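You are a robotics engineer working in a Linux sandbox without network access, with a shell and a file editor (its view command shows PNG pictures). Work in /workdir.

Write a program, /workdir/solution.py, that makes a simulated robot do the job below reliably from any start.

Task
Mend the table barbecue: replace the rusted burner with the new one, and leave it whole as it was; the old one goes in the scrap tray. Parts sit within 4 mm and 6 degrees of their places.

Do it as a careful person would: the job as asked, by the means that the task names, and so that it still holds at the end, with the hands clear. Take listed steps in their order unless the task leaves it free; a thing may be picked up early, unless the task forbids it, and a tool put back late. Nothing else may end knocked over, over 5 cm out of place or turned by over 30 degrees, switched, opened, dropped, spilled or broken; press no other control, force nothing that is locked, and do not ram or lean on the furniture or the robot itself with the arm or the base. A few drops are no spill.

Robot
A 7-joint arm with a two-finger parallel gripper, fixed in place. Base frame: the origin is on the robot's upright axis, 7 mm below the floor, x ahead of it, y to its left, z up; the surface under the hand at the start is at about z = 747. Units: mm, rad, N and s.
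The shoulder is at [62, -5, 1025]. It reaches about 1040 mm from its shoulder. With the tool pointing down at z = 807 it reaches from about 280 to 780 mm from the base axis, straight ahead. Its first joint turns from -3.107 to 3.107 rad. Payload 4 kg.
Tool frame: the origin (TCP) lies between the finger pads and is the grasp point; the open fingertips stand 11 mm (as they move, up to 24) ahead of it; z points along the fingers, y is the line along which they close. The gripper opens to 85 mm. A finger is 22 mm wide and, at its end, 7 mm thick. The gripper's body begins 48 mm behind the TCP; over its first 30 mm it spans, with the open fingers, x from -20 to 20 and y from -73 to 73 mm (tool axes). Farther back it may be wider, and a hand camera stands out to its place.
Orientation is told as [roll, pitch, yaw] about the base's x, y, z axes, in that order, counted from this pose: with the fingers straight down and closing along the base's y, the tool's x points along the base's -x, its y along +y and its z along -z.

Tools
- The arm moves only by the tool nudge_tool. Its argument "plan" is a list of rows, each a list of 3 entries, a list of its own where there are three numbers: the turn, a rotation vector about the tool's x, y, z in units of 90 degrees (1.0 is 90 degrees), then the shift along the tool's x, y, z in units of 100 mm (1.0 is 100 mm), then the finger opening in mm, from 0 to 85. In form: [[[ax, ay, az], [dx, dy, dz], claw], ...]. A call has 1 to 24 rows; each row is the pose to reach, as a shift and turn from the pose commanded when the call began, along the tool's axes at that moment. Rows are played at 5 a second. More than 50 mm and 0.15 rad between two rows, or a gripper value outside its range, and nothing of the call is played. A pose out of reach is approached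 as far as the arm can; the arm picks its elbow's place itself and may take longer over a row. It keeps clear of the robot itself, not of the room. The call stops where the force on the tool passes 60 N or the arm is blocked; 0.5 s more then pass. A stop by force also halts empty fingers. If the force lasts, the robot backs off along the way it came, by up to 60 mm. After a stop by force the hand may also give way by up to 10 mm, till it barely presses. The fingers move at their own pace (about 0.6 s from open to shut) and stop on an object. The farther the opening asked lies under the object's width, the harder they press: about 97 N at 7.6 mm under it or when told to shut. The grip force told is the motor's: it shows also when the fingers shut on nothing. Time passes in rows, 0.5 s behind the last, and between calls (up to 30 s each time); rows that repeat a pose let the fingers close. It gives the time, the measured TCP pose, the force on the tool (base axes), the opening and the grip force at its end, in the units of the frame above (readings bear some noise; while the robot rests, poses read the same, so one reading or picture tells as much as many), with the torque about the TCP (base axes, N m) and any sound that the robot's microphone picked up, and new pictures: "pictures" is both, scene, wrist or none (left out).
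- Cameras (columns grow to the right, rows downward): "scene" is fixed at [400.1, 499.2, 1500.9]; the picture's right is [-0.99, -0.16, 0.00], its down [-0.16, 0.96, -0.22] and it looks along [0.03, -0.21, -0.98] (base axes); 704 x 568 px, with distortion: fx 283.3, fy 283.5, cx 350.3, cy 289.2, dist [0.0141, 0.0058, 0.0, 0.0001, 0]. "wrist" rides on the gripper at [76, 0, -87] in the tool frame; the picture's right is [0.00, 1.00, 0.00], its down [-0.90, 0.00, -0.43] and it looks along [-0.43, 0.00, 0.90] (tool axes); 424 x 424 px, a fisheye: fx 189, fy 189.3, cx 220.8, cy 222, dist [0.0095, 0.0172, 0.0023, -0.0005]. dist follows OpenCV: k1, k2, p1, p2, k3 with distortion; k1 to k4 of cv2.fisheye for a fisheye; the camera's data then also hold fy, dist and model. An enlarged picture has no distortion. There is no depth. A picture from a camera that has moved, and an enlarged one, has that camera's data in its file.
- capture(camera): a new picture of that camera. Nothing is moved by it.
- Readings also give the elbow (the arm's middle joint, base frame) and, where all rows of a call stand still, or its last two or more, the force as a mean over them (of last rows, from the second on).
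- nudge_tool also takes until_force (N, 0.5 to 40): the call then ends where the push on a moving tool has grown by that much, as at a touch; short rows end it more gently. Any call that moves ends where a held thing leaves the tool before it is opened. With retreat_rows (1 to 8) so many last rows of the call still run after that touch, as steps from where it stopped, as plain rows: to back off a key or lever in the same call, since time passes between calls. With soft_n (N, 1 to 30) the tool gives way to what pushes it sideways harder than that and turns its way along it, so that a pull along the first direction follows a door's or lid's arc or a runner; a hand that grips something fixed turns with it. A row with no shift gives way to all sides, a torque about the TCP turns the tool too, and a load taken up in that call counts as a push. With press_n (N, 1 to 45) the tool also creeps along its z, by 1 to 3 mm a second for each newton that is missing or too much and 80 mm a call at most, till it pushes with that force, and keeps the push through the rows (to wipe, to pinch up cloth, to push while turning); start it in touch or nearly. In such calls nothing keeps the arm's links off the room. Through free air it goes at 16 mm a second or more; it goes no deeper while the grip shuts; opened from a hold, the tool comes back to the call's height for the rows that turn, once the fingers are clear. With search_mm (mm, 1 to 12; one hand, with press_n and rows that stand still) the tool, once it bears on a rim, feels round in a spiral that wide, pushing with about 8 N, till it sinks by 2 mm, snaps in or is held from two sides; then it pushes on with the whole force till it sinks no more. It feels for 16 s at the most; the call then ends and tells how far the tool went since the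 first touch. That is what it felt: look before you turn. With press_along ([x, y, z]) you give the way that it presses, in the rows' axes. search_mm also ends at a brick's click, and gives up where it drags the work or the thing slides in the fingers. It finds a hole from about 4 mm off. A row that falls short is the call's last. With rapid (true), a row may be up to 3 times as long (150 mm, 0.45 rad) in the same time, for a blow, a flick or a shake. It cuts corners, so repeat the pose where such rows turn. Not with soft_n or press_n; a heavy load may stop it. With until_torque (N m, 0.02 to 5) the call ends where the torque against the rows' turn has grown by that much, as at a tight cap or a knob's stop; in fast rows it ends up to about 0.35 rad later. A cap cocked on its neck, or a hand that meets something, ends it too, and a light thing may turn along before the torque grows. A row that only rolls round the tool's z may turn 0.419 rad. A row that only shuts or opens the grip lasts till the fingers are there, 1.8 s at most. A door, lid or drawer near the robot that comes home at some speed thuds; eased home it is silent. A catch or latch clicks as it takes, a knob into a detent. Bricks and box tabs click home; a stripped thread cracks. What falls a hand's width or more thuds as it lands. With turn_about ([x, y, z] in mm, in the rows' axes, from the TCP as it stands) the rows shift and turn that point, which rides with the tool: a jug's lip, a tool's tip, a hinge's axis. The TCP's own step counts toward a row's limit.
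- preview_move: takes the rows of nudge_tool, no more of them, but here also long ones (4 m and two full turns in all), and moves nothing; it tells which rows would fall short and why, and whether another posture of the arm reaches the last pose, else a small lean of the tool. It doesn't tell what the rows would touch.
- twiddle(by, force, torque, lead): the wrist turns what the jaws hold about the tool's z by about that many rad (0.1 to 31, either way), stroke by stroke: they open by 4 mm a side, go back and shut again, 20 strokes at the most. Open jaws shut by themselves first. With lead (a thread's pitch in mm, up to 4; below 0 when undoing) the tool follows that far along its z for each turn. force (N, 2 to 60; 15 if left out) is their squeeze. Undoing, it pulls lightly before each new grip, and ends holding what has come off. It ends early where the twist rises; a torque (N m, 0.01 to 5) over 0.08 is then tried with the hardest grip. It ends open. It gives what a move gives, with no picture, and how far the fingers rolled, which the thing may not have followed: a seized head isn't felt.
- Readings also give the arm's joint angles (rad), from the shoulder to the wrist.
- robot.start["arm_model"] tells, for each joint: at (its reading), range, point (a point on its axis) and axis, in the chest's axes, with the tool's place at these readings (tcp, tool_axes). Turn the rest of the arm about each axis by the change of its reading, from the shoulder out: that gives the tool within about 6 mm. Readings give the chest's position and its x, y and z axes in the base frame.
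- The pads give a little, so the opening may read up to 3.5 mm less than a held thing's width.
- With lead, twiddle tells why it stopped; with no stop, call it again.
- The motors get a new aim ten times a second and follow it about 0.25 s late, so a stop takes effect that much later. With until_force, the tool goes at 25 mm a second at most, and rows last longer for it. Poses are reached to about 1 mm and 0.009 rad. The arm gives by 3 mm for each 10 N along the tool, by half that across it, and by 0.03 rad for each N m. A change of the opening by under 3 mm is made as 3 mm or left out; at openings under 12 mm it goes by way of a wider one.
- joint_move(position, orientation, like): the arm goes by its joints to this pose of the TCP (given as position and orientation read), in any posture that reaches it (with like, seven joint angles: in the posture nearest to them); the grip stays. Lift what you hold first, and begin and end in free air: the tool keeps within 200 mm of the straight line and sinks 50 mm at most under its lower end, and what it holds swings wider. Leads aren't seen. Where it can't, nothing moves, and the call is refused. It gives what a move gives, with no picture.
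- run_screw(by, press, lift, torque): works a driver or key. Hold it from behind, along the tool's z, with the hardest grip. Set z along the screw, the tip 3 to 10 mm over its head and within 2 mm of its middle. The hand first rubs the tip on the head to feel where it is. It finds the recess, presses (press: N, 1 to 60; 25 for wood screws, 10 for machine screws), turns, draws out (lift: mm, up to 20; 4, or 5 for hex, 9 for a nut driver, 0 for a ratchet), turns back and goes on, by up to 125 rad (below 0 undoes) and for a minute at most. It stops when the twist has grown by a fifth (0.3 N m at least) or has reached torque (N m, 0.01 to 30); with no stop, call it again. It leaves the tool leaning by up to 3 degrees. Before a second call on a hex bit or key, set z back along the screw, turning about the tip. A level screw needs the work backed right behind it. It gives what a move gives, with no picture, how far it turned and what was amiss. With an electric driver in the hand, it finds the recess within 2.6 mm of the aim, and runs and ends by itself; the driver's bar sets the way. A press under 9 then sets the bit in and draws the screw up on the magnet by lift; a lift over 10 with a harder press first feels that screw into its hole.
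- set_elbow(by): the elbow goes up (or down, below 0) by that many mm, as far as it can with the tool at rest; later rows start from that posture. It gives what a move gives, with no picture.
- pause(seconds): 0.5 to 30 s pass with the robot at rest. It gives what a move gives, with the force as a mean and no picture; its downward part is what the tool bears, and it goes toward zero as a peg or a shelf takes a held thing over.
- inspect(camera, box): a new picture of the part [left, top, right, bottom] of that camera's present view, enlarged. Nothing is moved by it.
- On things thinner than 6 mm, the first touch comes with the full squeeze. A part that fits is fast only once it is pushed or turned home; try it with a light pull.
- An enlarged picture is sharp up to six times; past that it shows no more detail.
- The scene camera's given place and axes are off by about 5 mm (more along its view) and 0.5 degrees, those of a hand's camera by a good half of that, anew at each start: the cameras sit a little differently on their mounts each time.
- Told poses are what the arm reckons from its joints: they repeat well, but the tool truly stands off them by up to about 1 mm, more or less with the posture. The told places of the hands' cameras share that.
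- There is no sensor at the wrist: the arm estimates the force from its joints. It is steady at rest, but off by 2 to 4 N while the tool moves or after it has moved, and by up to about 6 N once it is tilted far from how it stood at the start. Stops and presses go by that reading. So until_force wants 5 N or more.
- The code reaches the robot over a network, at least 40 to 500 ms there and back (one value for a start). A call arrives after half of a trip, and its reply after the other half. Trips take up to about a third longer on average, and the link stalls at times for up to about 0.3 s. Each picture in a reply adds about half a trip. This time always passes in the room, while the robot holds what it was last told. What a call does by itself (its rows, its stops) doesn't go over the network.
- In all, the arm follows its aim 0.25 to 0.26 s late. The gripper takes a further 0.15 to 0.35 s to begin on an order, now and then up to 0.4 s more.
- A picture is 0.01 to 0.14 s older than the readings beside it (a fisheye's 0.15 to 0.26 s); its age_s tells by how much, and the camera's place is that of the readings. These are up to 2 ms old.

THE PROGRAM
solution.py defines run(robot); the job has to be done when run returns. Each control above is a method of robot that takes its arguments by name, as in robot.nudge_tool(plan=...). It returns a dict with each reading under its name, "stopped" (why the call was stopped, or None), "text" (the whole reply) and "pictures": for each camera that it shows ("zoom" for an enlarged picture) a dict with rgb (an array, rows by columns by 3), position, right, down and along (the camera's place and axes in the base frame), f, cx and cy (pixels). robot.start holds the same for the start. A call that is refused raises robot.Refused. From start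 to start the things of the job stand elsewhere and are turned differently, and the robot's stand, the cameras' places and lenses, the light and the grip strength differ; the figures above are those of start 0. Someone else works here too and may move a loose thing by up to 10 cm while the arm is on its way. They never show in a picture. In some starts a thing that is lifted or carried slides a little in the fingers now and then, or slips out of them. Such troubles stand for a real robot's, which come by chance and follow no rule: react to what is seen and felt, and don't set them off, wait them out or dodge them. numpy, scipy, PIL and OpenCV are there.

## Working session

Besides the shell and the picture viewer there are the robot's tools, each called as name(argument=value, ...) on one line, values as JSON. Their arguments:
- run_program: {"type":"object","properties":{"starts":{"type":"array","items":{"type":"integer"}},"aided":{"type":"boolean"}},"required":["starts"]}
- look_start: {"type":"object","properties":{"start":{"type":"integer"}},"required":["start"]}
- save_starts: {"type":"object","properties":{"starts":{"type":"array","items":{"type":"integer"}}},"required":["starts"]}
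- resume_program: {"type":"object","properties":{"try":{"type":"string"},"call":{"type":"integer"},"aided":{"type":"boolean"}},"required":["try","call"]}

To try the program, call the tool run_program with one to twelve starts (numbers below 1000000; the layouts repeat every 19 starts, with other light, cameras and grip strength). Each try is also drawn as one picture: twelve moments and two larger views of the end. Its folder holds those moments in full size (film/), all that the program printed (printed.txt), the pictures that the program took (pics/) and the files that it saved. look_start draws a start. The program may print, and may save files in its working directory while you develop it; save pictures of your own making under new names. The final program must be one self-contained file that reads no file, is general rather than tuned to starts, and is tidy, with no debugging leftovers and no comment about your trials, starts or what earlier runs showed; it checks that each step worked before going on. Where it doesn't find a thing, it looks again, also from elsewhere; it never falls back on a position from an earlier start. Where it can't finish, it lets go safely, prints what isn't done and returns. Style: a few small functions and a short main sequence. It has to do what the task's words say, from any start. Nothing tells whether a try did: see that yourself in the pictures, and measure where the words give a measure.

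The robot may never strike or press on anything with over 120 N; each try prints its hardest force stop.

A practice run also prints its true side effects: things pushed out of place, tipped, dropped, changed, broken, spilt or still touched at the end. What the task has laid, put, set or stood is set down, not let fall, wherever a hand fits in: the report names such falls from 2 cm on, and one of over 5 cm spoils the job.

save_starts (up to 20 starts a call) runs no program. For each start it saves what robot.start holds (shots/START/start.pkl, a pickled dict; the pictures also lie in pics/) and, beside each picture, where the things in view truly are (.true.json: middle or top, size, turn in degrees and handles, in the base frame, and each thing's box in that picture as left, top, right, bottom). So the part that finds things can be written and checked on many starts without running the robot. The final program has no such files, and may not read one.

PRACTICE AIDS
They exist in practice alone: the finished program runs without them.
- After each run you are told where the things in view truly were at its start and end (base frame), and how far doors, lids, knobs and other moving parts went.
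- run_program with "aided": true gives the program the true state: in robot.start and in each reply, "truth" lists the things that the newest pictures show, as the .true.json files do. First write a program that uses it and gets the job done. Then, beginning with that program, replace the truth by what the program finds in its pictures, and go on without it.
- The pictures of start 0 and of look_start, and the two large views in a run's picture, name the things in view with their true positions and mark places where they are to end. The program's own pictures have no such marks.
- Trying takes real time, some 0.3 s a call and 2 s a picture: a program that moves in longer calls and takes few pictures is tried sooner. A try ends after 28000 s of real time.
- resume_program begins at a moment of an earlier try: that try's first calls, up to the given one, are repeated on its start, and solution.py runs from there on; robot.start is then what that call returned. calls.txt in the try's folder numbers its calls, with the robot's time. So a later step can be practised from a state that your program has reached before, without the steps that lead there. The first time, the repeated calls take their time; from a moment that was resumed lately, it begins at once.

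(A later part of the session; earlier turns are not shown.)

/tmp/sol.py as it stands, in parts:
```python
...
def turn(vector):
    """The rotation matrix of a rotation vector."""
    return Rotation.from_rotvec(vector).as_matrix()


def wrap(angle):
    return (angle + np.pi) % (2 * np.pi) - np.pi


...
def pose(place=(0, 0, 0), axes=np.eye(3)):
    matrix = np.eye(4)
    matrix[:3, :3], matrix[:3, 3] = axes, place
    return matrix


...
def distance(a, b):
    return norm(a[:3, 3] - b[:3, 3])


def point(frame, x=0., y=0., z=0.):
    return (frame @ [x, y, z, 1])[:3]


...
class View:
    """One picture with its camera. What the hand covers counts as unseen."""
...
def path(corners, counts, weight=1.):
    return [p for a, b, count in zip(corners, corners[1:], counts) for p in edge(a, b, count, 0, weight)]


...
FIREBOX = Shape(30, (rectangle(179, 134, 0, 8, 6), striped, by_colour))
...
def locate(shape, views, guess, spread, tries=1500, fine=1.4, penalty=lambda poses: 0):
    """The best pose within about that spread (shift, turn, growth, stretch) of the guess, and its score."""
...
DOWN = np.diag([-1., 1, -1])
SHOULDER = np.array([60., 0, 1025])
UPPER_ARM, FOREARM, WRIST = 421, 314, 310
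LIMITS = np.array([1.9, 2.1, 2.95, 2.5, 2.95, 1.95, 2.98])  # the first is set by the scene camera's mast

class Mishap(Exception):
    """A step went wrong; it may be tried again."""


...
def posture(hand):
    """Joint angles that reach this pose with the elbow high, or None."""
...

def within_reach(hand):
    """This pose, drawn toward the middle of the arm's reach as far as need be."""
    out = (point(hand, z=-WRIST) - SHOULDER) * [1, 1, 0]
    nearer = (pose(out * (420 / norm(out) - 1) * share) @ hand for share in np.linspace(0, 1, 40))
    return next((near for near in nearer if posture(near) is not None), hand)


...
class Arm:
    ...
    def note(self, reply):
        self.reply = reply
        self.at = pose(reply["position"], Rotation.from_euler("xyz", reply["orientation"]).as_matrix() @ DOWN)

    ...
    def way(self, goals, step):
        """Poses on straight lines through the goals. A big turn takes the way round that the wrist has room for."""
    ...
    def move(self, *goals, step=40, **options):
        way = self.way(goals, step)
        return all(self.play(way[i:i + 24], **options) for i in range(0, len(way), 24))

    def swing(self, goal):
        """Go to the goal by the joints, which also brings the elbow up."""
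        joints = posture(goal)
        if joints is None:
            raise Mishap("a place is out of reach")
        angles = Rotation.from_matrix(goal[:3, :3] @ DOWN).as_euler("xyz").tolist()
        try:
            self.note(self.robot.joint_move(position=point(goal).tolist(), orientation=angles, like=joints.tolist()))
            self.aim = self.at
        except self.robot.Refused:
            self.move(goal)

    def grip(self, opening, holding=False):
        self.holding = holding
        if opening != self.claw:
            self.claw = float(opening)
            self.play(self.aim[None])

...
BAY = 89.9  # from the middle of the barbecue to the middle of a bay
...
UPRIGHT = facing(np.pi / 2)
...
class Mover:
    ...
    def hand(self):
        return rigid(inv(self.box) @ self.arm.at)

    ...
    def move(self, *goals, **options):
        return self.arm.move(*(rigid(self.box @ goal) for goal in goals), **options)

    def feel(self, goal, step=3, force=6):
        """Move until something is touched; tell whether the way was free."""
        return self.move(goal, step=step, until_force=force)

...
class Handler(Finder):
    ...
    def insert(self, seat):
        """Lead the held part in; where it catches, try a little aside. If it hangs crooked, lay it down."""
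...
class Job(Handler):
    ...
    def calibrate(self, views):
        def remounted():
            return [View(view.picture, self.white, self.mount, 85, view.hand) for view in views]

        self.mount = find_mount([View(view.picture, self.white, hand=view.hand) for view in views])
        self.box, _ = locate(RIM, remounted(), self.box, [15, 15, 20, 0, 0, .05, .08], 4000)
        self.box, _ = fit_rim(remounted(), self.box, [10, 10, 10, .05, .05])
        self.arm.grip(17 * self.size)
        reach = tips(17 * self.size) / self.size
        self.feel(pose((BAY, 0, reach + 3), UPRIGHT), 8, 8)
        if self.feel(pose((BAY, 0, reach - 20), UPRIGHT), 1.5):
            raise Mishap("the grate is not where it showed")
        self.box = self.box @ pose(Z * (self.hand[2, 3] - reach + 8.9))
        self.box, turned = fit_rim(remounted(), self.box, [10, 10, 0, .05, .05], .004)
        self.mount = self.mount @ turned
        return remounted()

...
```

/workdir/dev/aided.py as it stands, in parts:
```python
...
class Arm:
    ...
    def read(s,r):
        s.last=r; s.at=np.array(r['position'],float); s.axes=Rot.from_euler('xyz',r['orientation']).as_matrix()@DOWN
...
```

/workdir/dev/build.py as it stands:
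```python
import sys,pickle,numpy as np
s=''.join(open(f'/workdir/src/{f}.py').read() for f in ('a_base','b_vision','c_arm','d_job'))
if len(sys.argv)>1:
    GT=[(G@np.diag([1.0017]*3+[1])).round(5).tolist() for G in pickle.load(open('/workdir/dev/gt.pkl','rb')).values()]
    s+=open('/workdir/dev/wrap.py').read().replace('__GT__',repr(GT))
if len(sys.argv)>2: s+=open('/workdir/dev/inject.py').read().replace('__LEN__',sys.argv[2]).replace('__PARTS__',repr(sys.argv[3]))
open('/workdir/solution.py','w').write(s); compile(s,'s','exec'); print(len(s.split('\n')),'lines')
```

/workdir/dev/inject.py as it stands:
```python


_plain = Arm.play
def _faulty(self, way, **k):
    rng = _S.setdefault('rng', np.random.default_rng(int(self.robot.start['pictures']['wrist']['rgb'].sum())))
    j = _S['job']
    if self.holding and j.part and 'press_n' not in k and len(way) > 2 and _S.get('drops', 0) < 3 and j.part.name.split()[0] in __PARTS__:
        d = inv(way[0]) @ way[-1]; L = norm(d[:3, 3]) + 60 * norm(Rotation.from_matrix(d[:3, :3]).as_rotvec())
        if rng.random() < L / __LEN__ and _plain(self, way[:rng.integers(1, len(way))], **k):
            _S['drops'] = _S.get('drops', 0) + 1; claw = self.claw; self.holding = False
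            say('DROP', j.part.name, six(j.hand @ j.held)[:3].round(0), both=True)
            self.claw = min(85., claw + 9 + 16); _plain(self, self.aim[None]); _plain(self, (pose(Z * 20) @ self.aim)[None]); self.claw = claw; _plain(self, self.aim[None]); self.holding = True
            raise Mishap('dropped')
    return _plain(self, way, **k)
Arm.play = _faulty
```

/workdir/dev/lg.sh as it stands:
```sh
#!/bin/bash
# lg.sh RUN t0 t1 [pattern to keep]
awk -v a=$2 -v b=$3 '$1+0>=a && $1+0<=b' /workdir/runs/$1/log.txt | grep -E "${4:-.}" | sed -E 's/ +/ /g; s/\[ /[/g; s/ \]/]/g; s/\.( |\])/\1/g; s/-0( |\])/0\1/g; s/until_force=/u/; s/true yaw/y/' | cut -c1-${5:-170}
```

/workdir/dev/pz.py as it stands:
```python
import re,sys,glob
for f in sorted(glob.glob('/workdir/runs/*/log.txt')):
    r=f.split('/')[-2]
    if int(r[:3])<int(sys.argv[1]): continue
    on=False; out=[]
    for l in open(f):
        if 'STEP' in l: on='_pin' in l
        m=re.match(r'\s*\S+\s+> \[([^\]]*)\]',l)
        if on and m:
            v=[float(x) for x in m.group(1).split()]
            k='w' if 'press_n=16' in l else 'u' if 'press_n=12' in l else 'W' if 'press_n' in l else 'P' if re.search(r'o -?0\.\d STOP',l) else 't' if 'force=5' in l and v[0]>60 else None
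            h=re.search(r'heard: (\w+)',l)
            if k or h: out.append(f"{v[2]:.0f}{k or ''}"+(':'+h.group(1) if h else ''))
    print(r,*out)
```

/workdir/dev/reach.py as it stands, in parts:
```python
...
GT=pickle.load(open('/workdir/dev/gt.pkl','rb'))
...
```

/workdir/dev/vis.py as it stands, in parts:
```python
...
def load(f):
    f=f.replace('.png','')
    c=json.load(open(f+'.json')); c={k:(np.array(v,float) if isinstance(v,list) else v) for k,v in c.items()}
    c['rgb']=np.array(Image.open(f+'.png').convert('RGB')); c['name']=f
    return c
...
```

```bash
cd /workdir && cat > /tmp/e.py <<'E'
import sys; sys.path.insert(0,'/workdir/dev'); from ed import *
sub(C,'''def within_reach(hand):''','''def hand_at(joints):
    """The hand's pose at these joint angles."""
    frame = pose(SHOULDER)
    for twist, bend, length in zip(joints[:6:2] * [1, -1, -1], joints[1::2], (UPPER_ARM, FOREARM, WRIST)):
        frame = frame @ pose(axes=turn(Z * twist) @ turn(Y * bend)) @ pose(Z * length)
    return frame @ pose(axes=turn(Z * (np.pi - joints[6])))


def within_reach(hand):''',
'''

class Mishap''','''TUCKED, AHEAD = np.array([[0, -.8, 0, 1.5, 0, 1.9, 0], [0, .2, 0, 1.4, 0, 1.55, 0]])


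class Mishap''')
s=open(C).read(); i=s.index('    def swing('); j=s.index('    def grip(')
s=s[:i]+'''    def jump(self, goal, joints):
        """Go to the goal by the joints, in a posture like this one; tell whether there was a way."""
        angles = Rotation.from_matrix(goal[:3, :3] @ DOWN).as_euler("xyz").tolist()
        try:
            self.note(self.robot.joint_move(position=point(goal).tolist(), orientation=angles, like=joints.tolist()))
        except self.robot.Refused:
            return False
        self.aim = self.at
        return True

    def swing(self, goal):
        """Go to the goal with the elbow up. An arm that is caught behind the mast is tucked in to get past it."""
        joints, first = posture(goal), self.reply["joint angles"][0]
        if joints is None:
            raise Mishap("a place is out of reach")
        arrived = self.jump(goal, joints)
        if not arrived and abs(first) > LIMITS[0] + .1:
            all(self.jump(hand_at(via), via) for via in (np.r_[first, TUCKED[1:]], TUCKED, AHEAD))
            arrived = self.jump(goal, joints)
        if not arrived and not self.move(goal) and distance(self.at, goal) > 40:
            raise Mishap("the arm did not get there")

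'''+s[j:]
open(C,'w').write(s)
sub(D,'''        if self.feel(pose((BAY, 0, reach - 20), UPRIGHT), 1.5):
''','''        if self.feel(pose((BAY, 0, reach - 20), UPRIGHT), 1.5) or self.hand[2, 3] > reach + 8:
''')
E
python3 /tmp/e.py; python3 dev/build.py; cp solution.py /tmp/sol.py; sed -n '/^DOWN/,/^class Mishap/p' solution.py; python3 - <<'E'
import sys; sys.path.insert(0,'/tmp')
from sol import *
print(hand_at(np.array([2.639, 0.494, 0.723, 1.234, -0.319, 1.525, 1.18])).round(2)[:3,3], point(hand_at(TUCKED)), point(hand_at(AHEAD)))
E
python3 dev/build.py dev
```

```text
1136 lines
DOWN = np.diag([-1., 1, -1])
SHOULDER = np.array([60., 0, 1025])
UPPER_ARM, FOREARM, WRIST = 421, 314, 310
LIMITS = np.array([1.9, 2.1, 2.95, 2.5, 2.95, 1.95, 2.98])  # the first is set by the scene camera's mast
TUCKED, AHEAD = np.array([[0, -.8, 0, 1.5, 0, 1.9, 0], [0, .2, 0, 1.4, 0, 1.55, 0]])


class Mishap(Exception):
[-235.07  386.32 1071.66] [ 120.08286479    0.         1292.8384579 ] [ 454.89965294    0.         1118.45033514]
1220 lines
```

run_program(starts=[154,173], aided=true)

```text
start 154: the program ran to its end; ended at 567 s after 305 calls; force stops 0; side effects: none; picture: runs/061_start154/film.png
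truly, at the start (base frame, mm): burner middle [317.0, 450.0, 745.0], turned 137.0 degrees; flame tent middle [60.0, 625.0, 823.0], turned -42.0 degrees; flame tent middle [185.0, 513.0, 823.0], turned -42.0 degrees; wire grate middle [60.0, 625.0, 842.0], turned -42.0 degrees; wire grate middle [185.0, 513.0, 842.0], turned -42.0 degrees; scrap top [395.0, 317.0, 740.0], turned -52.0 degrees; first barbecue dial middle [-39.0, 515.0, 793.0], turned to 0.0 degrees (shut 0.0, open 90.0); second barbecue dial middle [86.0, 403.0, 793.0], turned to 0.0 degrees (shut 0.0, open 90.0)
truly, at the end (base frame, mm): flame tent middle [60.0, 625.0, 823.0], turned -42.0 degrees; flame tent middle [186.0, 514.0, 823.0], turned -42.0 degrees; wire grate middle [60.0, 625.0, 842.0], turned -42.0 degrees; wire grate middle [186.0, 512.0, 842.0], turned -42.0 degrees; rusted burner middle [396.0, 316.0, 749.0], turned -52.0 degrees; scrap top [395.0, 317.0, 740.0], turned -52.0 degrees; table barbecue middle [119.0, 565.0, 796.0], turned -42.0 degrees; scrap tray middle [395.0, 317.0, 753.0], turned -52.0 degrees; leaflet middle [572.0, 605.0, 876.0], turned -45.0 degrees
truly, parts that move: first barbecue dial turns from 0 (shut) to 90 (open) degrees: 0 at the start, 0 to 0 on the way, 0 at the end; second barbecue dial turns from 0 (shut) to 90 (open) degrees: 0 at the start, 0 to 0 on the way, 0 at the end
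273 MISHAP fit new burner : the new burner needs a new grip
346 fit new burner x 3
488 MISHAP fit flame tent : the flame tent does not go in
528 fit flame tent x 3
566 END grate[ 91   0 -15]-0/0 tent[ 90   2 -36]-0/0 burner[ 91  -9 -69]-0/0 burner[ 398   -6 -115]-10/0 tray[ 397   -6 -110]-10/0

start 173: the program ran to its end; ended at 693 s after 337 calls; force stops 0; side effects: none; picture: runs/061_start173/film.png
truly, at the start (base frame, mm): burner middle [317.0, 450.0, 745.0], turned 137.0 degrees; flame tent middle [60.0, 625.0, 823.0], turned -42.0 degrees; flame tent middle [185.0, 513.0, 823.0], turned -42.0 degrees; wire grate middle [60.0, 625.0, 842.0], turned -42.0 degrees; wire grate middle [185.0, 513.0, 842.0], turned -42.0 degrees; scrap top [395.0, 317.0, 740.0], turned -52.0 degrees; first barbecue dial middle [-39.0, 515.0, 793.0], turned to 0.0 degrees (shut 0.0, open 90.0); second barbecue dial middle [86.0, 403.0, 793.0], turned to 0.0 degrees (shut 0.0, open 90.0)
truly, at the end (base frame, mm): flame tent middle [60.0, 625.0, 823.0], turned -42.0 degrees; flame tent middle [186.0, 513.0, 823.0], turned -42.0 degrees; wire grate middle [60.0, 625.0, 842.0], turned -42.0 degrees; wire grate middle [187.0, 514.0, 842.0], turned -42.0 degrees; rusted burner middle [396.0, 319.0, 749.0], turned -51.0 degrees; scrap top [395.0, 317.0, 740.0], turned -52.0 degrees; second barbecue dial middle [87.0, 403.0, 793.0], turned to 0.0 degrees (shut 0.0, open 90.0); table barbecue middle [119.0, 565.0, 796.0], turned -42.0 degrees; first barbecue dial middle [-39.0, 515.0, 793.0], turned to 0.0 degrees (shut 0.0, open 90.0); scrap tray middle [395.0, 317.0, 753.0], turned -52.0 degrees; leaflet middle [572.0, 605.0, 876.0], turned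 -45.0 degrees
truly, parts that move: first barbecue dial turns from 0 (shut) to 90 (open) degrees: 0 at the start, 0 to 0 on the way, 0 at the end; second barbecue dial turns from 0 (shut) to 90 (open) degrees: 0 at the start, 0 to 0 on the way, 0 at the end
276 MISHAP fit new burner : the new burner needs a new grip
319 MISHAP fit new burner : the fingers missed the new burner
370 MISHAP fit new burner : there is no room to grip the new burner
429 MISHAP fit new burner : the new burner needs a new grip
501 fit new burner x 6
693 END grate[ 91   2 -15]-0/0 tent[ 91   1 -36]-0/0 burner[ 90  -8 -69]-0/0 burner[ 396   -3 -115]-9/0 tray[ 397   -6 -110]-10/0
```

save_starts(starts=[1000,1001,1002,1003,1004,1005,1006,1007,1008,1009,1010,1011,1012,1013,1014,1015,1016,1017,1018,1019])

```text
shots/1000: start.pkl, pics/000_scene.true.json, pics/000_wrist.true.json
shots/1001: start.pkl, pics/000_scene.true.json, pics/000_wrist.true.json
shots/1002: start.pkl, pics/000_scene.true.json, pics/000_wrist.true.json
shots/1003: start.pkl, pics/000_scene.true.json, pics/000_wrist.true.json
shots/1004: start.pkl, pics/000_scene.true.json, pics/000_wrist.true.json
shots/1005: start.pkl, pics/000_scene.true.json, pics/000_wrist.true.json
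shots/1006: start.pkl, pics/000_scene.true.json, pics/000_wrist.true.json
shots/1007: start.pkl, pics/000_scene.true.json, pics/000_wrist.true.json
shots/1008: start.pkl, pics/000_scene.true.json, pics/000_wrist.true.json
shots/1009: start.pkl, pics/000_scene.true.json, pics/000_wrist.true.json
shots/1010: start.pkl, pics/000_scene.true.json, pics/000_wrist.true.json
shots/1011: start.pkl, pics/000_scene.true.json, pics/000_wrist.true.json
shots/1012: start.pkl, pics/000_scene.true.json, pics/000_wrist.true.json
shots/1013: start.pkl, pics/000_scene.true.json, pics/000_wrist.true.json
shots/1014: start.pkl, pics/000_scene.true.json, pics/000_wrist.true.json
shots/1015: start.pkl, pics/000_scene.true.json, pics/000_wrist.true.json
shots/1016: start.pkl, pics/000_scene.true.json, pics/000_wrist.true.json
shots/1017: start.pkl, pics/000_scene.true.json, pics/000_wrist.true.json
shots/1018: start.pkl, pics/000_scene.true.json, pics/000_wrist.true.json
shots/1019: start.pkl, pics/000_scene.true.json, pics/000_wrist.true.json
```

save_starts(starts=[1020,1021,1022,1023,1024,1025,1026,1027,1028,1029,1030,1031,1032,1033,1034,1035,1036,1037,1038,1039])

```text
shots/1020: start.pkl, pics/000_scene.true.json, pics/000_wrist.true.json
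shots/1021: start.pkl, pics/000_scene.true.json, pics/000_wrist.true.json
shots/1022: start.pkl, pics/000_scene.true.json, pics/000_wrist.true.json
shots/1023: start.pkl, pics/000_scene.true.json, pics/000_wrist.true.json
shots/1024: start.pkl, pics/000_scene.true.json, pics/000_wrist.true.json
shots/1025: start.pkl, pics/000_scene.true.json, pics/000_wrist.true.json
shots/1026: start.pkl, pics/000_scene.true.json, pics/000_wrist.true.json
shots/1027: start.pkl, pics/000_scene.true.json, pics/000_wrist.true.json
shots/1028: start.pkl, pics/000_scene.true.json, pics/000_wrist.true.json
shots/1029: start.pkl, pics/000_scene.true.json, pics/000_wrist.true.json
shots/1030: start.pkl, pics/000_scene.true.json, pics/000_wrist.true.json
shots/1031: start.pkl, pics/000_scene.true.json, pics/000_wrist.true.json
shots/1032: start.pkl, pics/000_scene.true.json, pics/000_wrist.true.json
shots/1033: start.pkl, pics/000_scene.true.json, pics/000_wrist.true.json
shots/1034: start.pkl, pics/000_scene.true.json, pics/000_wrist.true.json
shots/1035: start.pkl, pics/000_scene.true.json, pics/000_wrist.true.json
shots/1036: start.pkl, pics/000_scene.true.json, pics/000_wrist.true.json
shots/1037: start.pkl, pics/000_scene.true.json, pics/000_wrist.true.json
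shots/1038: start.pkl, pics/000_scene.true.json, pics/000_wrist.true.json
shots/1039: start.pkl, pics/000_scene.true.json, pics/000_wrist.true.json
```

save_starts(starts=[1047,1066,1085,1104,1123,1050,1069,1088,1107,1126,1058,1077,1096,1115,1134,1054,1073,1092,1111,1130])

```text
shots/1047: start.pkl, pics/000_scene.true.json, pics/000_wrist.true.json
shots/1066: start.pkl, pics/000_scene.true.json, pics/000_wrist.true.json
shots/1085: start.pkl, pics/000_scene.true.json, pics/000_wrist.true.json
shots/1104: start.pkl, pics/000_scene.true.json, pics/000_wrist.true.json
shots/1123: start.pkl, pics/000_scene.true.json, pics/000_wrist.true.json
shots/1050: start.pkl, pics/000_scene.true.json, pics/000_wrist.true.json
shots/1069: start.pkl, pics/000_scene.true.json, pics/000_wrist.true.json
shots/1088: start.pkl, pics/000_scene.true.json, pics/000_wrist.true.json
shots/1107: start.pkl, pics/000_scene.true.json, pics/000_wrist.true.json
shots/1126: start.pkl, pics/000_scene.true.json, pics/000_wrist.true.json
shots/1058: start.pkl, pics/000_scene.true.json, pics/000_wrist.true.json
shots/1077: start.pkl, pics/000_scene.true.json, pics/000_wrist.true.json
shots/1096: start.pkl, pics/000_scene.true.json, pics/000_wrist.true.json
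shots/1115: start.pkl, pics/000_scene.true.json, pics/000_wrist.true.json
shots/1134: start.pkl, pics/000_scene.true.json, pics/000_wrist.true.json
shots/1054: start.pkl, pics/000_scene.true.json, pics/000_wrist.true.json
shots/1073: start.pkl, pics/000_scene.true.json, pics/000_wrist.true.json
shots/1092: start.pkl, pics/000_scene.true.json, pics/000_wrist.true.json
shots/1111: start.pkl, pics/000_scene.true.json, pics/000_wrist.true.json
shots/1130: start.pkl, pics/000_scene.true.json, pics/000_wrist.true.json
```

```bash
cd /workdir && cat > dev/starts.py <<'E'
import sys; sys.path.insert(0,'/workdir/dev')
from reach import *
import glob
n=0
for f in sorted(glob.glob('/workdir/shots/*/start.pkl'),key=lambda f:int(f.split('/')[-2])):
    k=int(f.split('/')[-2])
    if k<int(sys.argv[1]): continue
    s=pickle.load(open(f,'rb')); q=np.array(s['joint angles']); n+=1
    box,sc=locate(FIREBOX,[View(s['pictures']['scene'])],pose((400,0,872)),[400,750,0,0,0,np.pi/2,.08],40000,12); G=GT[k%19]
    e=norm((box-G)[:2,3]); a=abs(np.degrees(wrap(2*(np.arctan2(box[1,0],box[0,0])-np.arctan2(G[1,0],G[0,0])))/2))
    if abs(q[0])>1.9 or q[1]<-.1 or e>30 or a>8 or s['position'][0]<-50: print(k,k%19,np.round(q,1).tolist(),np.round(s['position']).astype(int).tolist(),f'{sc:.2f} err {e:.0f} {a:.0f}')
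print(n)
E
python3 dev/starts.py 1000; python3 dev/pz.py 61; grep -c "blocked\|out of reach" runs/061*/log.txt; bash dev/lg.sh 061_start154 440 489 'ROOF|STOP' 130 | head -14
```

```text
1004 16 [1.6, 0.4, -0.3, 1.4, 0.1, 1.4, 1.2] [-67, 455, 1032] 0.94 err 3 0
1007 0 [1.3, 0.3, -0.9, 1.3, 0.2, 1.6, 1.0] [-84, 367, 1132] 0.77 err 6 0
1012 5 [1.2, 0.3, -0.9, 1.5, 0.3, 1.4, 1.0] [-72, 370, 1069] 0.88 err 4 0
1028 2 [2.7, 0.3, 0.7, 1.4, -0.2, 1.5, 1.1] [-192, 324, 1112] 0.87 err 17 1
1036 10 [-2.0, -0.5, -1.2, 1.6, -0.5, 1.7, -2.4] [376, -15, 1128] 0.53 err 5 1
1058 13 [1.3, 0.3, -0.8, 1.6, 0.2, 1.4, 0.9] [-88, 366, 1053] 0.89 err 10 0
1085 2 [1.2, 0.5, -1.4, 1.5, 0.5, 1.5, 0.6] [-120, 357, 1072] 0.78 err 4 1
60
061_start154 60u:pop -18t -30t -41w:snap
061_start173 -34u 15u:pop -19t -23t -33w -33w -33w -34W -35W -37W -41W:snap
runs/061_start154/log.txt:0
runs/061_start173/log.txt:0
 449.4 ROOF [42] 1500 0.17 [-97.7 5.9 3.7 0.9 -0.1 31.5] ERR [-2.8 3.3 -1.2] y 31.9 tilt 0 0.2s
 454.9 ROOF [43] 1500 0.19 [89.8 -2 19.1 -0.8 0.1 0] ERR [0.1 -0.4 -2.8] y -0.1 tilt 1 0.2s
 456.9 ROOF [44] 1500 0.22 [89.3 -0.8 -4.3 1.2 0 0] ERR [-1.3 -1.8 -1.7] y -0.1 tilt 0 0.1s
 462.2 ROOF [45] 1500 0.23 [89.7 1.8 -43 2.4 0.1 -0.1] ERR [-1 -2.5 -0.7] y -0.1 tilt 1 0.2s
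 465.5 > [89.9 4.7 -19.5 -3.1 0.1 0.1] F [0 0 2] M [0.2 0 0.1] o 52.8 g34 STOP u7 
 465.5 ROOF [46] 1500 0.24 [89.8 0.9 -43.2 3 0.1 -0.1] ERR [-1.6 -2.7 -1] y -0.1 tilt 1 0.2s
 469.1 > [89.2 5.9 -19.7 -5.9 0.1 0.2] F [0 -2 1] M [0.1 0.1 0.1] o 52.8 g34 STOP u7 
 469.1 ROOF [47] 1500 0.25 [88.8 1.8 -43.4 2.4 0 -0.1] ERR [-1.1 -1.8 -1.2] y -0.1 tilt 2 0.2s
 472.4 ROOF [48] 1500 0.26 [90.3 2.1 -44.1 1.9 -0.3 -0.1] ERR [-0.5 -2.1 -1.8] y -0.1 tilt 2 0.2s
 481.0 ROOF [49] 1500 0.19 [-92.7 -1 22.2 0.4 0.2 31.5] ERR [1.5 -1.2 -0.8] y 31.9 tilt 0 0.2s
 484.7 > [-96.8 3.7 28 -9.9 -2.4 31.8] F [0 1 1] M [-0.1 0 0.1] o 52.8 g34 STOP u5 
```

```bash
cd /workdir && wc -l src/*.py && cat src/a_base.py src/b_vision.py
```

```text
   68 src/a_base.py
  304 src/b_vision.py
  164 src/c_arm.py
  599 src/d_job.py
 1135 total
"""Replace the rusted burner of the table barbecue, and put the barbecue together again.

Every part is found by fitting its outline to pictures of the hand's camera. A pose is a 4 x 4
matrix that includes the part's scale. Model sizes are in mm at scale 1, in the barbecue's frame:
origin in the middle of the rim, x to the right, y to the back, z up. Parts lie along their y.
"""
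from collections import namedtuple
from itertools import product

import cv2
import numpy as np
from numpy.linalg import inv, norm
from scipy.optimize import least_squares
from scipy.spatial.transform import Rotation

X, Y, Z = np.eye(3)
RANDOM = np.random.default_rng(0)


# ---------------------------------------------------------------- geometry

def turn(vector):
    """The rotation matrix of a rotation vector."""
    return Rotation.from_rotvec(vector).as_matrix()


def wrap(angle):
    return (angle + np.pi) % (2 * np.pi) - np.pi


def ramp(value, zero, one):
    return np.clip((value - zero) / (one - zero), 0, 1)


def pose(place=(0, 0, 0), axes=np.eye(3)):
    matrix = np.eye(4)
    matrix[:3, :3], matrix[:3, 3] = axes, place
    return matrix


def rigid(frame):
    """This pose without its scale."""
    return pose(frame[:3, 3], frame[:3, :3] / norm(frame[:3, :3], axis=0))


def raised(frame, height):
    return pose(Z * max(height - frame[2, 3], 0)) @ frame


def distance(a, b):
    return norm(a[:3, 3] - b[:3, 3])


def point(frame, x=0., y=0., z=0.):
    return (frame @ [x, y, z, 1])[:3]


def points(frame, places):
    return places @ frame[:3, :3].T + frame[:3, 3]


def offsets(rows):
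    """Poses from rows of shift (3), turn (3), growth and stretch along y."""
    poses = np.tile(np.eye(4), (len(rows), 1, 1))
    poses[:, :3, :3] = turn(rows[:, 3:6]) * np.exp(rows[:, 6, None, None] + rows[:, 7, None, None] * Y)
    poses[:, :3, 3] = rows[:, :3]
    return poses


# ---------------------------------------------------------------- pictures

class View:
    """One picture with its camera. What the hand covers counts as unseen."""

    def __init__(self, picture, white=None, mount=np.eye(4), opening=None, hand=None):
        self.picture, self.opening, self.hand = picture, opening, hand
        axes = np.column_stack([picture[k] for k in ("right", "down", "along")])
        self.frame = pose(picture["position"], axes) @ mount
        self.rgb = np.float32(picture["rgb"])
        if white is not None:
            self.rgb *= np.float32(np.mean(white) / white)
        self.cache = {}

    def pixels(self, x, y, z):
        """Column and row of points given in the camera's axes."""
        lens = self.picture
        k = [np.float32(k) for k in lens.get("dist", (0, 0))]
        off = np.hypot(x, y) + 1e-6
        bend = np.arctan2(off, z)
        if lens.get("model") != "fisheye":
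            bend = np.tan(np.minimum(bend, 1.2))
        gain = bend * (1 + bend ** 2 * (k[0] + k[1] * bend ** 2)) / off
        return (np.float32(lens["cx"] + lens["f"] * gain * x),
                np.float32(lens["cy"] + lens.get("fy", lens["f"]) * gain * y))

    def project(self, points):
        return self.pixels(*((points - point(self.frame)) @ self.frame[:3, :3]).T)

    def sample(self, image, places):
        columns, rows = np.int32(self.project(places)).clip(0, min(image.shape[:2]) - 1)
        return image[rows, columns].mean(0)

    def mask(self):
        rows, columns = np.indices(self.rgb.shape[:2])
        if self.opening is None:
            return np.ones(rows.shape)
        aside = abs(columns - self.picture["cx"])
        fingers = (rows > 234 + self.opening / 7 + ramp(aside - self.opening * .7, 25, 150) * 90)
        between = (aside < self.opening * .66) & (rows < 328)
        return (np.hypot(rows - 212, columns - 212) < 206) & (between | ~fingers)

    def layers(self, likeness, blur):
        """Per pixel: how well it fits a part's colour, its lightness, its warmth, and whether it is seen."""
        if (likeness, blur) not in self.cache:
            red, green, blue = np.moveaxis(np.log(cv2.GaussianBlur(self.rgb, (0, 0), .6) + 6), 2, 0)
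            light = (red + green + blue) / 3
            stack = np.float32(np.dstack([likeness(light, red - green, green - blue), light, red - blue]))
            self.cache[likeness, blur] = np.float32(np.dstack([cv2.GaussianBlur(stack, (0, 0), blur), self.mask()]))
        return self.cache[likeness, blur]


# Likenesses: how well each pixel fits a part's colour.

def anything(light, red, yellow):
    return np.ones_like(light)


def grey(light, red, yellow):
    return ramp(abs(red + yellow - .05), .38, .15)


def reddish(light, red, yellow):
    return (np.exp(red) - 1 - (1 - np.exp(-yellow)) * 1.1) * np.exp(light - (red - yellow) / 3 - 4.2) * 3


def rusty(light, red, yellow):
    return ramp(red, .22, .45)


def blue(light, red, yellow):
    return ramp(red + yellow, 0, -.35)


def golden(light, red, yellow):
    return np.maximum(yellow - red, 0) * np.exp(light - 4.6) * 2


def striped(light, red, yellow):
    detail = abs(light - cv2.GaussianBlur(light, (0, 0), 3))
    return ramp(cv2.GaussianBlur(detail, (0, 0), 4), .11, .2)


# Contrasts: how much the layers just inside and outside an outline look like its edge.

def by_colour(inner, outer):
    return inner[..., 0] - outer[..., 0]


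def by_step(inner, outer):
    return np.tanh(inner[..., 0] - outer[..., 0])


def by_ridge(inner, outer):
    return np.tanh(np.minimum(inner[..., 0], 1.5) - abs(outer[..., 0]))


def by_lightness(inner, outer):
    return np.tanh((inner[..., 1] - outer[..., 1]) * 1.5) * inner[..., 0]


def by_shine(inner, outer):
    step = inner - outer
    return np.tanh(np.maximum(step[..., 1] * 1.5, step[..., 1] * .3) + step[..., 0]) * inner[..., 0]


def by_change(inner, outer):
    step = inner - outer
    return np.tanh(np.hypot(step[..., 1] * 2, step[..., 2] * 3)) * inner[..., 0]


# ---------------------------------------------------------------- outlines

class Shape:
    """Outlines, each as (probes, likeness, contrast), and the offsets at which they look much the same.

    A probe is place (3), direction (3), radius and weight.
    """

    def __init__(self, coarse, *outlines, twins=(np.eye(4),)):
        self.coarse, self.twins = coarse, np.array(twins)
        self.outlines = [(np.float32(probes), likeness, contrast) for probes, likeness, contrast in outlines]
        self.probes = np.vstack([probes for probes, _, _ in self.outlines])


def edge(start, end, count, radius=0., weight=1.):
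    """Probes along an edge that has the part on its left, or along one side of a rod."""
    start, end = np.array(start, float), np.array(end, float)
    return [[*(start + (end - start) * (i + .5) / count), *((end - start) / norm(end - start)), radius, weight]
            for i in range(count)]


def rod(start, end, count, radius, weight=1.):
    return edge(start, end, count, radius, weight) + edge(end, start, count, radius, weight)


def path(corners, counts, weight=1.):
    return [p for a, b, count in zip(corners, corners[1:], counts) for p in edge(a, b, count, 0, weight)]


def rectangle(x, y, z, across, along):
    return path([(x, -y, z), (x, y, z), (-x, y, z), (-x, -y, z), (x, -y, z)], [along, across] * 2)


def band(probes, radius):
    return [[*p[:3], *np.multiply(p[3:6], side), radius, p[7]] for side in (1, -1) for p in probes]


HALF_TURN = pose(axes=turn(Z * np.pi))

# Outlines of the finger pads, the grate, the flame tent, a burner and the pin. A weight under 0 asks for the opposite.
PAD_EDGES = [p for a, b in ((43.4, 49.1), (-49.1, -43.4)) for p in edge((11, a, 6), (11, a, -26.5), 10)
             + edge((11, b, -26.5), (11, b, 6), 10) + edge((11, a, -26.5), (11, b, -26.5), 4)]
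BARS = ([p for x in np.linspace(-83.5, 83.5, 8) for p in rod((x, -130, 0), (x, 130, 0), 8, 2.5)]
        + [p for y in (-91, 91) for p in rod((-83.5, y, -4.5), (83.5, y, -4.5), 7, 2.3, 2)])
EAVES = edge((28.4, -102, 11), (28.4, 102, 11), 24) + edge((-28.4, 102, 11), (-28.4, -102, 11), 24)
GABLES = (path([(18, 121.5, 15), (0, 121.5, 22), (-18, 121.5, 15)], [7, 7])
          + path([(-18, -121.5, 15), (0, -121.5, 22), (18, -121.5, 15)], [7, 7]))
SMOOTH = ([p for x in (-17, -9, 9, 17) for p in edge((x, -110, 17), (x, 110, 17), 10, 0, -.7)]
          + [p for y in range(-108, 109, 12) for p in edge((-20, y, 18), (20, y, 18), 2, 0, -.7)])
TUBE = rod((0, -117, 0), (0, 62, 0), 18, 9.2) + edge((-6, -119, 0), (6, -119, 0), 3)
TAB = path([(8, 64, 2), (13.05, 76, 2), (13.05, 117.1, 2), (-13.05, 117.1, 2), (-13.05, 76, 2), (-8, 64, 2)],
           [4, 6, 6, 6, 4])
NECK = path([(-7.5, 64, 2), (-3, 70, 3), (3, 70, 3), (7.5, 64, 2)], [2, 3, 2])
EYE = band([[0, 104.65, 2, np.cos(a), np.sin(a), 0, 0, -2] for a in np.arange(4) * np.pi / 4], 3.25)
HOLES = band([[x, y, 8, 1, 0, 0, 0, -.5] for x in (-5.2, 5.2) for y in np.linspace(-52.3, 53.2, 16)], 1.2)
HEAD = rod((0, -12, 0), (0, 12, 0), 5, 7) + edge((-5, -13, 0), (5, -13, 0), 3) + edge((5, 13, 0), (-5, 13, 0), 3)
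SHANK = rod((0, -30, 0), (0, -16, 0), 4, 2.3)

PADS = Shape(2.5, (PAD_EDGES, anything, by_lightness))
FIREBOX = Shape(30, (rectangle(179, 134, 0, 8, 6), striped, by_colour))
RIM = Shape(5, (band(rectangle(180.75, 135.4, 0, 44, 34), 1.5), reddish, by_ridge))
GRID = Shape(5, (BARS, grey, by_lightness), twins=[pose(X * 23.86 * k) for k in (-2, -1, 1, 2)])
ROOF = Shape(6, (EAVES + SMOOTH, grey, by_change), (GABLES, grey, by_shine))
RUST = Shape(8, (TUBE + TAB, rusty, by_colour))
STEEL = Shape(7, (TUBE, grey, by_colour), (TAB + NECK, grey, by_shine), (EYE + HOLES, anything, by_lightness),
              twins=[pose(Y * 7 * k) for k in (-2, -1, 1, 2)] + [HALF_TURN])
JETS = Shape(1.4, (HOLES, anything, by_lightness))
PEG = Shape(6, (HEAD, golden, by_step), (SHANK, grey, by_shine), twins=[HALF_TURN])
BOWL = Shape(14, (rectangle(56, 146, 35, 8, 16), blue, by_colour))


def probes_seen(probes, view, poses):
    """For each pose, the probes' places in the camera's axes, and the way out of the part across the line of sight."""
    placed = np.float32(inv(view.frame) @ poses)
    x, y, z = places = np.moveaxis(placed[:, :3, :3] @ probes[:, :3].T + placed[:, :3, 3:], 1, 0)
    a, b, c = np.moveaxis(placed[:, :3, :3] @ probes[:, 3:6].T, 1, 0)
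    out = np.array([y * c - z * b, z * a - x * c, x * b - y * a])
    return places, out * norm(placed[:, :3, :1], axis=1) / (norm(out, axis=0) + 1e-6)


def rate(shape, view, poses, reach):
    """How well the shape at each pose fits the picture, probing that far to either side of its outlines."""
    total = 0
    for probes, likeness, contrast in shape.outlines:
        places, out = probes_seen(probes, view, poses)
        radius, weight = probes[:, 6], probes[:, 7]
        layers = view.layers(likeness, round(.4 + reach * .2, 1))
        inner, outer = (cv2.remap(layers, *view.pixels(*(places + out * np.float32(d))), cv2.INTER_LINEAR)
                        for d in (np.where(radius > 0, np.maximum(radius - reach, 0), -reach), radius + reach))
        total += (contrast(inner, outer) * np.minimum(inner[..., 3], outer[..., 3])) @ weight
    return total / abs(shape.probes[:, 7]).sum()


def unit_steps(shape, views, at, spread, reach):
    """Offsets within the spread, each of which moves the outline in the pictures by about that reach."""
    nudged = at @ offsets(np.vstack([np.zeros(8), np.diag(spread) / 100]))
    moves = np.hstack([((places[:, 1:] - places[:, :1]) * out[:, :1]).sum(0) * 100 / reach
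                       for places, out in (probes_seen(shape.probes, view, nudged) for view in views)])
    return np.linalg.cholesky(inv(moves @ moves.T / moves.shape[1] + 4 * np.eye(8))).T * spread


def polish(score, best, steps):
    """Climb to the top of the score by sampling ever closer around the best samples."""
    cover = np.eye(8)
    for _ in range(12):
        samples = RANDOM.multivariate_normal(np.zeros(8), cover, 150)
        elite = samples[np.argsort(-score(best @ offsets(samples @ steps)))[:25]]
        cover = .4 * cover + .6 * elite.T @ elite / len(elite)
        best = best @ offsets(elite.mean(0, keepdims=True) @ steps)[0]
    return best


def locate(shape, views, guess, spread, tries=1500, fine=1.4, penalty=lambda poses: 0):
    """The best pose within about that spread (shift, turn, growth, stretch) of the guess, and its score."""
    spread = np.r_[spread, np.zeros(8 - len(spread))]

    def score(poses, reach=fine):
        sideways, lengthways, _, height = (inv(guess) @ poses)[:, 2].T
        doubt = norm(np.c_[height, lengthways, sideways] / (spread[2:5] + .01), axis=1) ** 2
        return np.concatenate([np.mean([rate(shape, view, some, reach) for view in views], 0) - penalty(some)
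                               for some in np.array_split(poses, len(poses) // 2000 + 1)]) - .025 * doubt

    poses = guess @ offsets(RANDOM.uniform(-1, 1, (tries, 8)) * spread * RANDOM.choice([.1, .3, 1, 1], (tries, 8)))
    poses = poses[np.argsort(-score(poses, shape.coarse))[:int(tries ** .5 / 4) + 8]]
    for reach in np.geomspace(shape.coarse, fine, 5)[[0, 0, 1, 1, 2, 3, 3, 4, 4, 4]]:
        draws = RANDOM.standard_t(2, (60, 8)) * (RANDOM.random((60, 8)) < .5) * np.linspace(0, 1.5, 60)[:, None]
        near = np.array([at @ offsets(draws.clip(-6, 6) @ unit_steps(shape, views, at, spread, reach)) for at in poses])
        near[:, 1:1 + len(shape.twins)] = poses[:, None] @ shape.twins
        scores = score(near.reshape(-1, 4, 4), reach).reshape(-1, 60)
        keep = np.argsort(-scores.max(1))[:max(10, len(poses) * 9 // 10)]
        poses = near[keep, scores.argmax(1)[keep]]
    poses = np.array([polish(score, at, unit_steps(shape, views, at, spread, fine * .7)) for at in [guess, *poses[:2]]])
    return poses[score(poses).argmax()], score(poses).max()


def find_roll(view, guess):
    """How far the new burner is rolled from this pose, for it may lie on an edge of its tab, or jets down."""
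    for roll, spread in (0, .03), (.7, .3), (-.7, .3):
        at, _ = locate(STEEL, [view], guess @ pose(axes=turn(Y * roll)), (1, 15, 8, .2, spread, .01))
        if rate(JETS, view, at[None], JETS.coarse)[0] > .09:
            return roll
    return np.pi


def rim_marks(view, box, reach):
    """Points of the rim, where the middle of its red band shows near each, and the way across the band."""
    places, ways = RIM.probes[:len(RIM.probes) // 2, :3], RIM.probes[:len(RIM.probes) // 2, 3:6]
    at = np.array(view.project(points(box, places)))
    along = np.array(view.project(points(box, places + ways))) - at
    along /= norm(along, axis=0)
    across = np.array([-along[1], along[0]])
    steps = np.arange(-reach, reach + .1, .25)
    lines = at[..., None] + across[..., None] * steps
    cuts = np.mean([cv2.remap(view.layers(reddish, .6), *np.float32(lines + along[..., None] * i), cv2.INTER_CUBIC)
                    for i in range(-2, 3)], 0)
    red, top = cuts[..., 0], cuts[..., 0].max(1)
    inside = (np.cross(ways, Z) * (point(inv(box) @ view.frame) - places)).sum(1) < 0
    good = inside & (cuts[..., 3].min(1) > .95) & (top > .4) & (red[:, [0, -1]].max(1) < .35 * top)
    weights = np.maximum(red - .6 * top[:, None], 1e-9)
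    return places[good], (at + across * (weights @ steps) / weights.sum(1))[:, good], across[:, good]


def fit_rim(views, box, doubt, tilt=1e-6):
    """The barbecue's pose, and the camera's turn about the fingers, that fit the rim in all views."""
    doubt = np.r_[np.maximum(doubt, 1e-6), [tilt] * 3]
    pivot = pose((0, 18, 98))

    def changed(x):
        box_row, turn_row = np.insert((x * doubt)[:5], [3, 3, 5], 0), (x * doubt)[5:]
        return box @ offsets(box_row[None])[0], pivot @ pose(axes=turn(turn_row)) @ inv(pivot)

    def as_seen(view, x):
        moved, turned = changed(x)
        return view.frame @ inv(view.frame @ turned) @ moved

    def misses(x):
        return np.concatenate([x * .5] + [((view.project(points(as_seen(view, x), places)) - at) * across).sum(0)
                                          for view, (places, at, across) in zip(views, marks)])

    x = np.zeros(8)
    for reach in 7, 5:
        marks = [rim_marks(view, as_seen(view, x), reach) for view in views]
        x = least_squares(lambda y: misses(y - 9), x + 9, loss="soft_l1", f_scale=.4, diff_step=.002).x - 9
    return changed(x)


def find_mount(views):
    """The camera's shift from its told place, from where the open fingers show."""
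    riding = [View(view.picture, mount=inv(view.frame) @ inv(view.hand) @ view.frame) for view in views]
    fingers, _ = locate(PADS, riding, np.eye(4), [10, 10, 12], 3000, .8)
    return pose(-point(fingers) @ riding[0].frame[:3, :3])
```

```bash
cd /workdir && cat src/c_arm.py
```

```text
# ---------------------------------------------------------------- the arm

DOWN = np.diag([-1., 1, -1])
SHOULDER = np.array([60., 0, 1025])
UPPER_ARM, FOREARM, WRIST = 421, 314, 310
LIMITS = np.array([1.9, 2.1, 2.95, 2.5, 2.95, 1.95, 2.98])  # the first is set by the scene camera's mast
TUCKED, AHEAD = np.array([[0, -.8, 0, 1.5, 0, 1.9, 0], [0, .2, 0, 1.4, 0, 1.55, 0]])


class Mishap(Exception):
    """A step went wrong; it may be tried again."""


def facing(heading, lean=(0, 0, 0)):
    """The axes of a hand that points down with its camera toward that heading, and is then leant."""
    return turn(lean) @ turn(Z * (heading + np.pi)) @ DOWN


def coordinates(hand):
    """A hand's pose as place (3), lean (3) and heading."""
    across = np.cross(hand[:3, 2], Z)
    lean = across / (norm(across) + 1e-9) * np.arctan2(norm(across), -hand[2, 2])
    x, y, _ = turn(-lean) @ hand[:3, 0]
    return np.r_[hand[:3, 3], lean, np.arctan2(y, x)]


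def unwound(row, joints):
    """The heading of these coordinates, in the full turn that the wrist is in at those joint angles."""
    near = np.arctan2(row[1], row[0] - SHOULDER[0]) + joints[4] + joints[6]
    return near + wrap(row[6] - near)


def posture(hand):
    """Joint angles that reach this pose with the elbow high, or None."""
    wrist = point(hand, z=-WRIST) - SHOULDER
    reach = norm(wrist)
    if not 255 < reach < 724:
        return None
    line = wrist / reach
    rise = np.arccos((UPPER_ARM ** 2 + reach ** 2 - FOREARM ** 2) / (2 * UPPER_ARM * reach))
    highest = turn(np.cross(line, Z) / norm(line[:2]) * rise) @ line
    for swing in sorted(np.linspace(-1.2, 1.2, 13), key=lambda swing: abs(swing - .6 * (hand[2, 2] > -.8))):
        elbow = turn(line * swing) @ highest
        side = np.sign(elbow[:2] @ wrist[:2])
        first = np.arctan2(elbow[1] * side, elbow[0] * side), np.arccos(elbow[2]) * side
        x, y, z = Rotation.from_euler("ZY", first).inv().apply(wrist - UPPER_ARM * elbow)
        second = np.arctan2(y, x), np.arccos(z / FOREARM)
        forearm = Rotation.from_euler("ZY", first) * Rotation.from_euler("ZY", second)
        a, b, c = (forearm.inv() * Rotation.from_matrix(hand[:3, :3])).as_euler("ZYZ")
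        joints = np.array([*first, -second[0], second[1], -a, b, wrap(np.pi - c)])
        if all(abs(joints) < LIMITS):
            return joints
    return None


def hand_at(joints):
    """The hand's pose at these joint angles."""
    frame = pose(SHOULDER)
    for twist, bend, length in zip(joints[:6:2] * [1, -1, -1], joints[1::2], (UPPER_ARM, FOREARM, WRIST)):
        frame = frame @ pose(axes=turn(Z * twist) @ turn(Y * bend)) @ pose(Z * length)
    return frame @ pose(axes=turn(Z * (np.pi - joints[6])))


def within_reach(hand):
    """This pose, drawn toward the middle of the arm's reach as far as need be."""
    out = (point(hand, z=-WRIST) - SHOULDER) * [1, 1, 0]
    nearer = (pose(out * (420 / norm(out) - 1) * share) @ hand for share in np.linspace(0, 1, 40))
    return next((near for near in nearer if posture(near) is not None), hand)


def tips(opening):
    """How far the fingertips stand ahead of the TCP."""
    return np.sqrt(57.15 ** 2 - (opening / 2 - 6) ** 2) - 33


def hull(opening):
    """Points on the outside of the hand and its camera."""
    depths, marks = np.arange(0, 300, 6), [0, 6, 54, 85, 100, 125]
    thick = np.interp(depths, marks, [11, 11, 20, 22, 38, 50])
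    wide = np.interp(depths, marks, [opening / 2 + 7, opening / 2 + 12, 49, 67.5, 67.5, 50])
    return np.vstack([np.c_[a * thick, b * wide, tips(opening) - depths] for a, b in product((-1, 0, 1), (-1, 1))]
                     + list(product((65, 100), (-30, 30), (-88, -122))))


class Arm:
    """Moves to poses in the base frame. `at` is where the hand is, `aim` where it was sent."""

    def __init__(self, robot):
        self.robot, self.claw, self.holding = robot, 85., False
        self.note(robot.start)
        self.aim = self.at

    def note(self, reply):
        self.reply = reply
        self.at = pose(reply["position"], Rotation.from_euler("xyz", reply["orientation"]).as_matrix() @ DOWN)

    def play(self, way, **options):
        """Go through up to 24 poses; tell whether the hand got to the end unstopped."""
        plan = [[(Rotation.from_matrix(row[:3, :3]).as_rotvec() * 2 / np.pi).tolist(), (point(row) / 100).tolist(),
                 self.claw] for row in inv(self.aim) @ way]
        self.note(self.robot.nudge_tool(plan=plan, pictures="none", **options))
        stopped = self.reply["stopped"]
        sent, got = coordinates(way[-1]), coordinates(self.at)
        lag = np.r_[(got - sent)[:6], wrap(got[6] - sent[6])]
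        if stopped or "press_n" in options:
            sent += lag
        elif norm(self.reply["contact_force"]) < 8:
            sent += lag * (1 if norm(lag[:3]) > 1.5 or norm(lag[3:]) > .02 else .4)
        self.aim = pose(sent[:3], facing(sent[6], sent[3:6]))
        if stopped and "left the tool" in stopped and self.holding:
            raise Mishap("the part slipped out")
        return not stopped and norm(lag[:3]) < 15

    def way(self, goals, step):
        """Poses on straight lines through the goals. A big turn takes the way round that the wrist has room for."""
        start, rows = coordinates(self.aim), []
        start[6] = unwound(start, self.reply["joint angles"])
        for goal in goals:
            end = coordinates(goal)
            joints = posture(goal) if abs(wrap(end[6] - start[6])) > .6 else None
            end[6] = start[6] + wrap(end[6] - start[6]) if joints is None else unwound(end, joints)
            count = max(norm((end - start)[:3]) / step, norm((end - start)[3:]) / .11)
            rows.extend(np.linspace(start, end, int(count) + 2))
            start = end
        return np.array([pose(row[:3], facing(row[6], row[3:6])) for row in rows[1:]])

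    def move(self, *goals, step=40, **options):
        way = self.way(goals, step)
        return all(self.play(way[i:i + 24], **options) for i in range(0, len(way), 24))

    def jump(self, goal, joints):
        """Go to the goal by the joints, in a posture like this one; tell whether there was a way."""
        angles = Rotation.from_matrix(goal[:3, :3] @ DOWN).as_euler("xyz").tolist()
        try:
            self.note(self.robot.joint_move(position=point(goal).tolist(), orientation=angles, like=joints.tolist()))
        except self.robot.Refused:
            return False
        self.aim = self.at
        return True

    def swing(self, goal):
        """Go to the goal with the elbow up. An arm that is caught behind the mast is tucked in to get past it."""
        joints, first = posture(goal), self.reply["joint angles"][0]
        if joints is None:
            raise Mishap("a place is out of reach")
        arrived = self.jump(goal, joints)
        if not arrived and abs(first) > LIMITS[0] + .1:
            all(self.jump(hand_at(via), via) for via in (np.r_[first, TUCKED[1:]], TUCKED, AHEAD))
            arrived = self.jump(goal, joints)
        if not arrived and not self.move(goal) and distance(self.at, goal) > 40:
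            raise Mishap("the arm did not get there")

    def grip(self, opening, holding=False):
        self.holding = holding
        if opening != self.claw:
            self.claw = float(opening)
            self.play(self.aim[None])

    def wiggle(self, pivot, force):
        """Twist to and fro about an upright line while pushing down, or with a force under 0 pulling up."""
        twists = [pose(pivot, turn(Z * angle)) @ pose(-pivot) for angle in [.13, 0, -.13, 0] * 5 + [0, 0]]
        self.play(twists @ self.aim, press_n=abs(force), press_along=(-np.sign(force) * self.aim[2, :3]).tolist())
```

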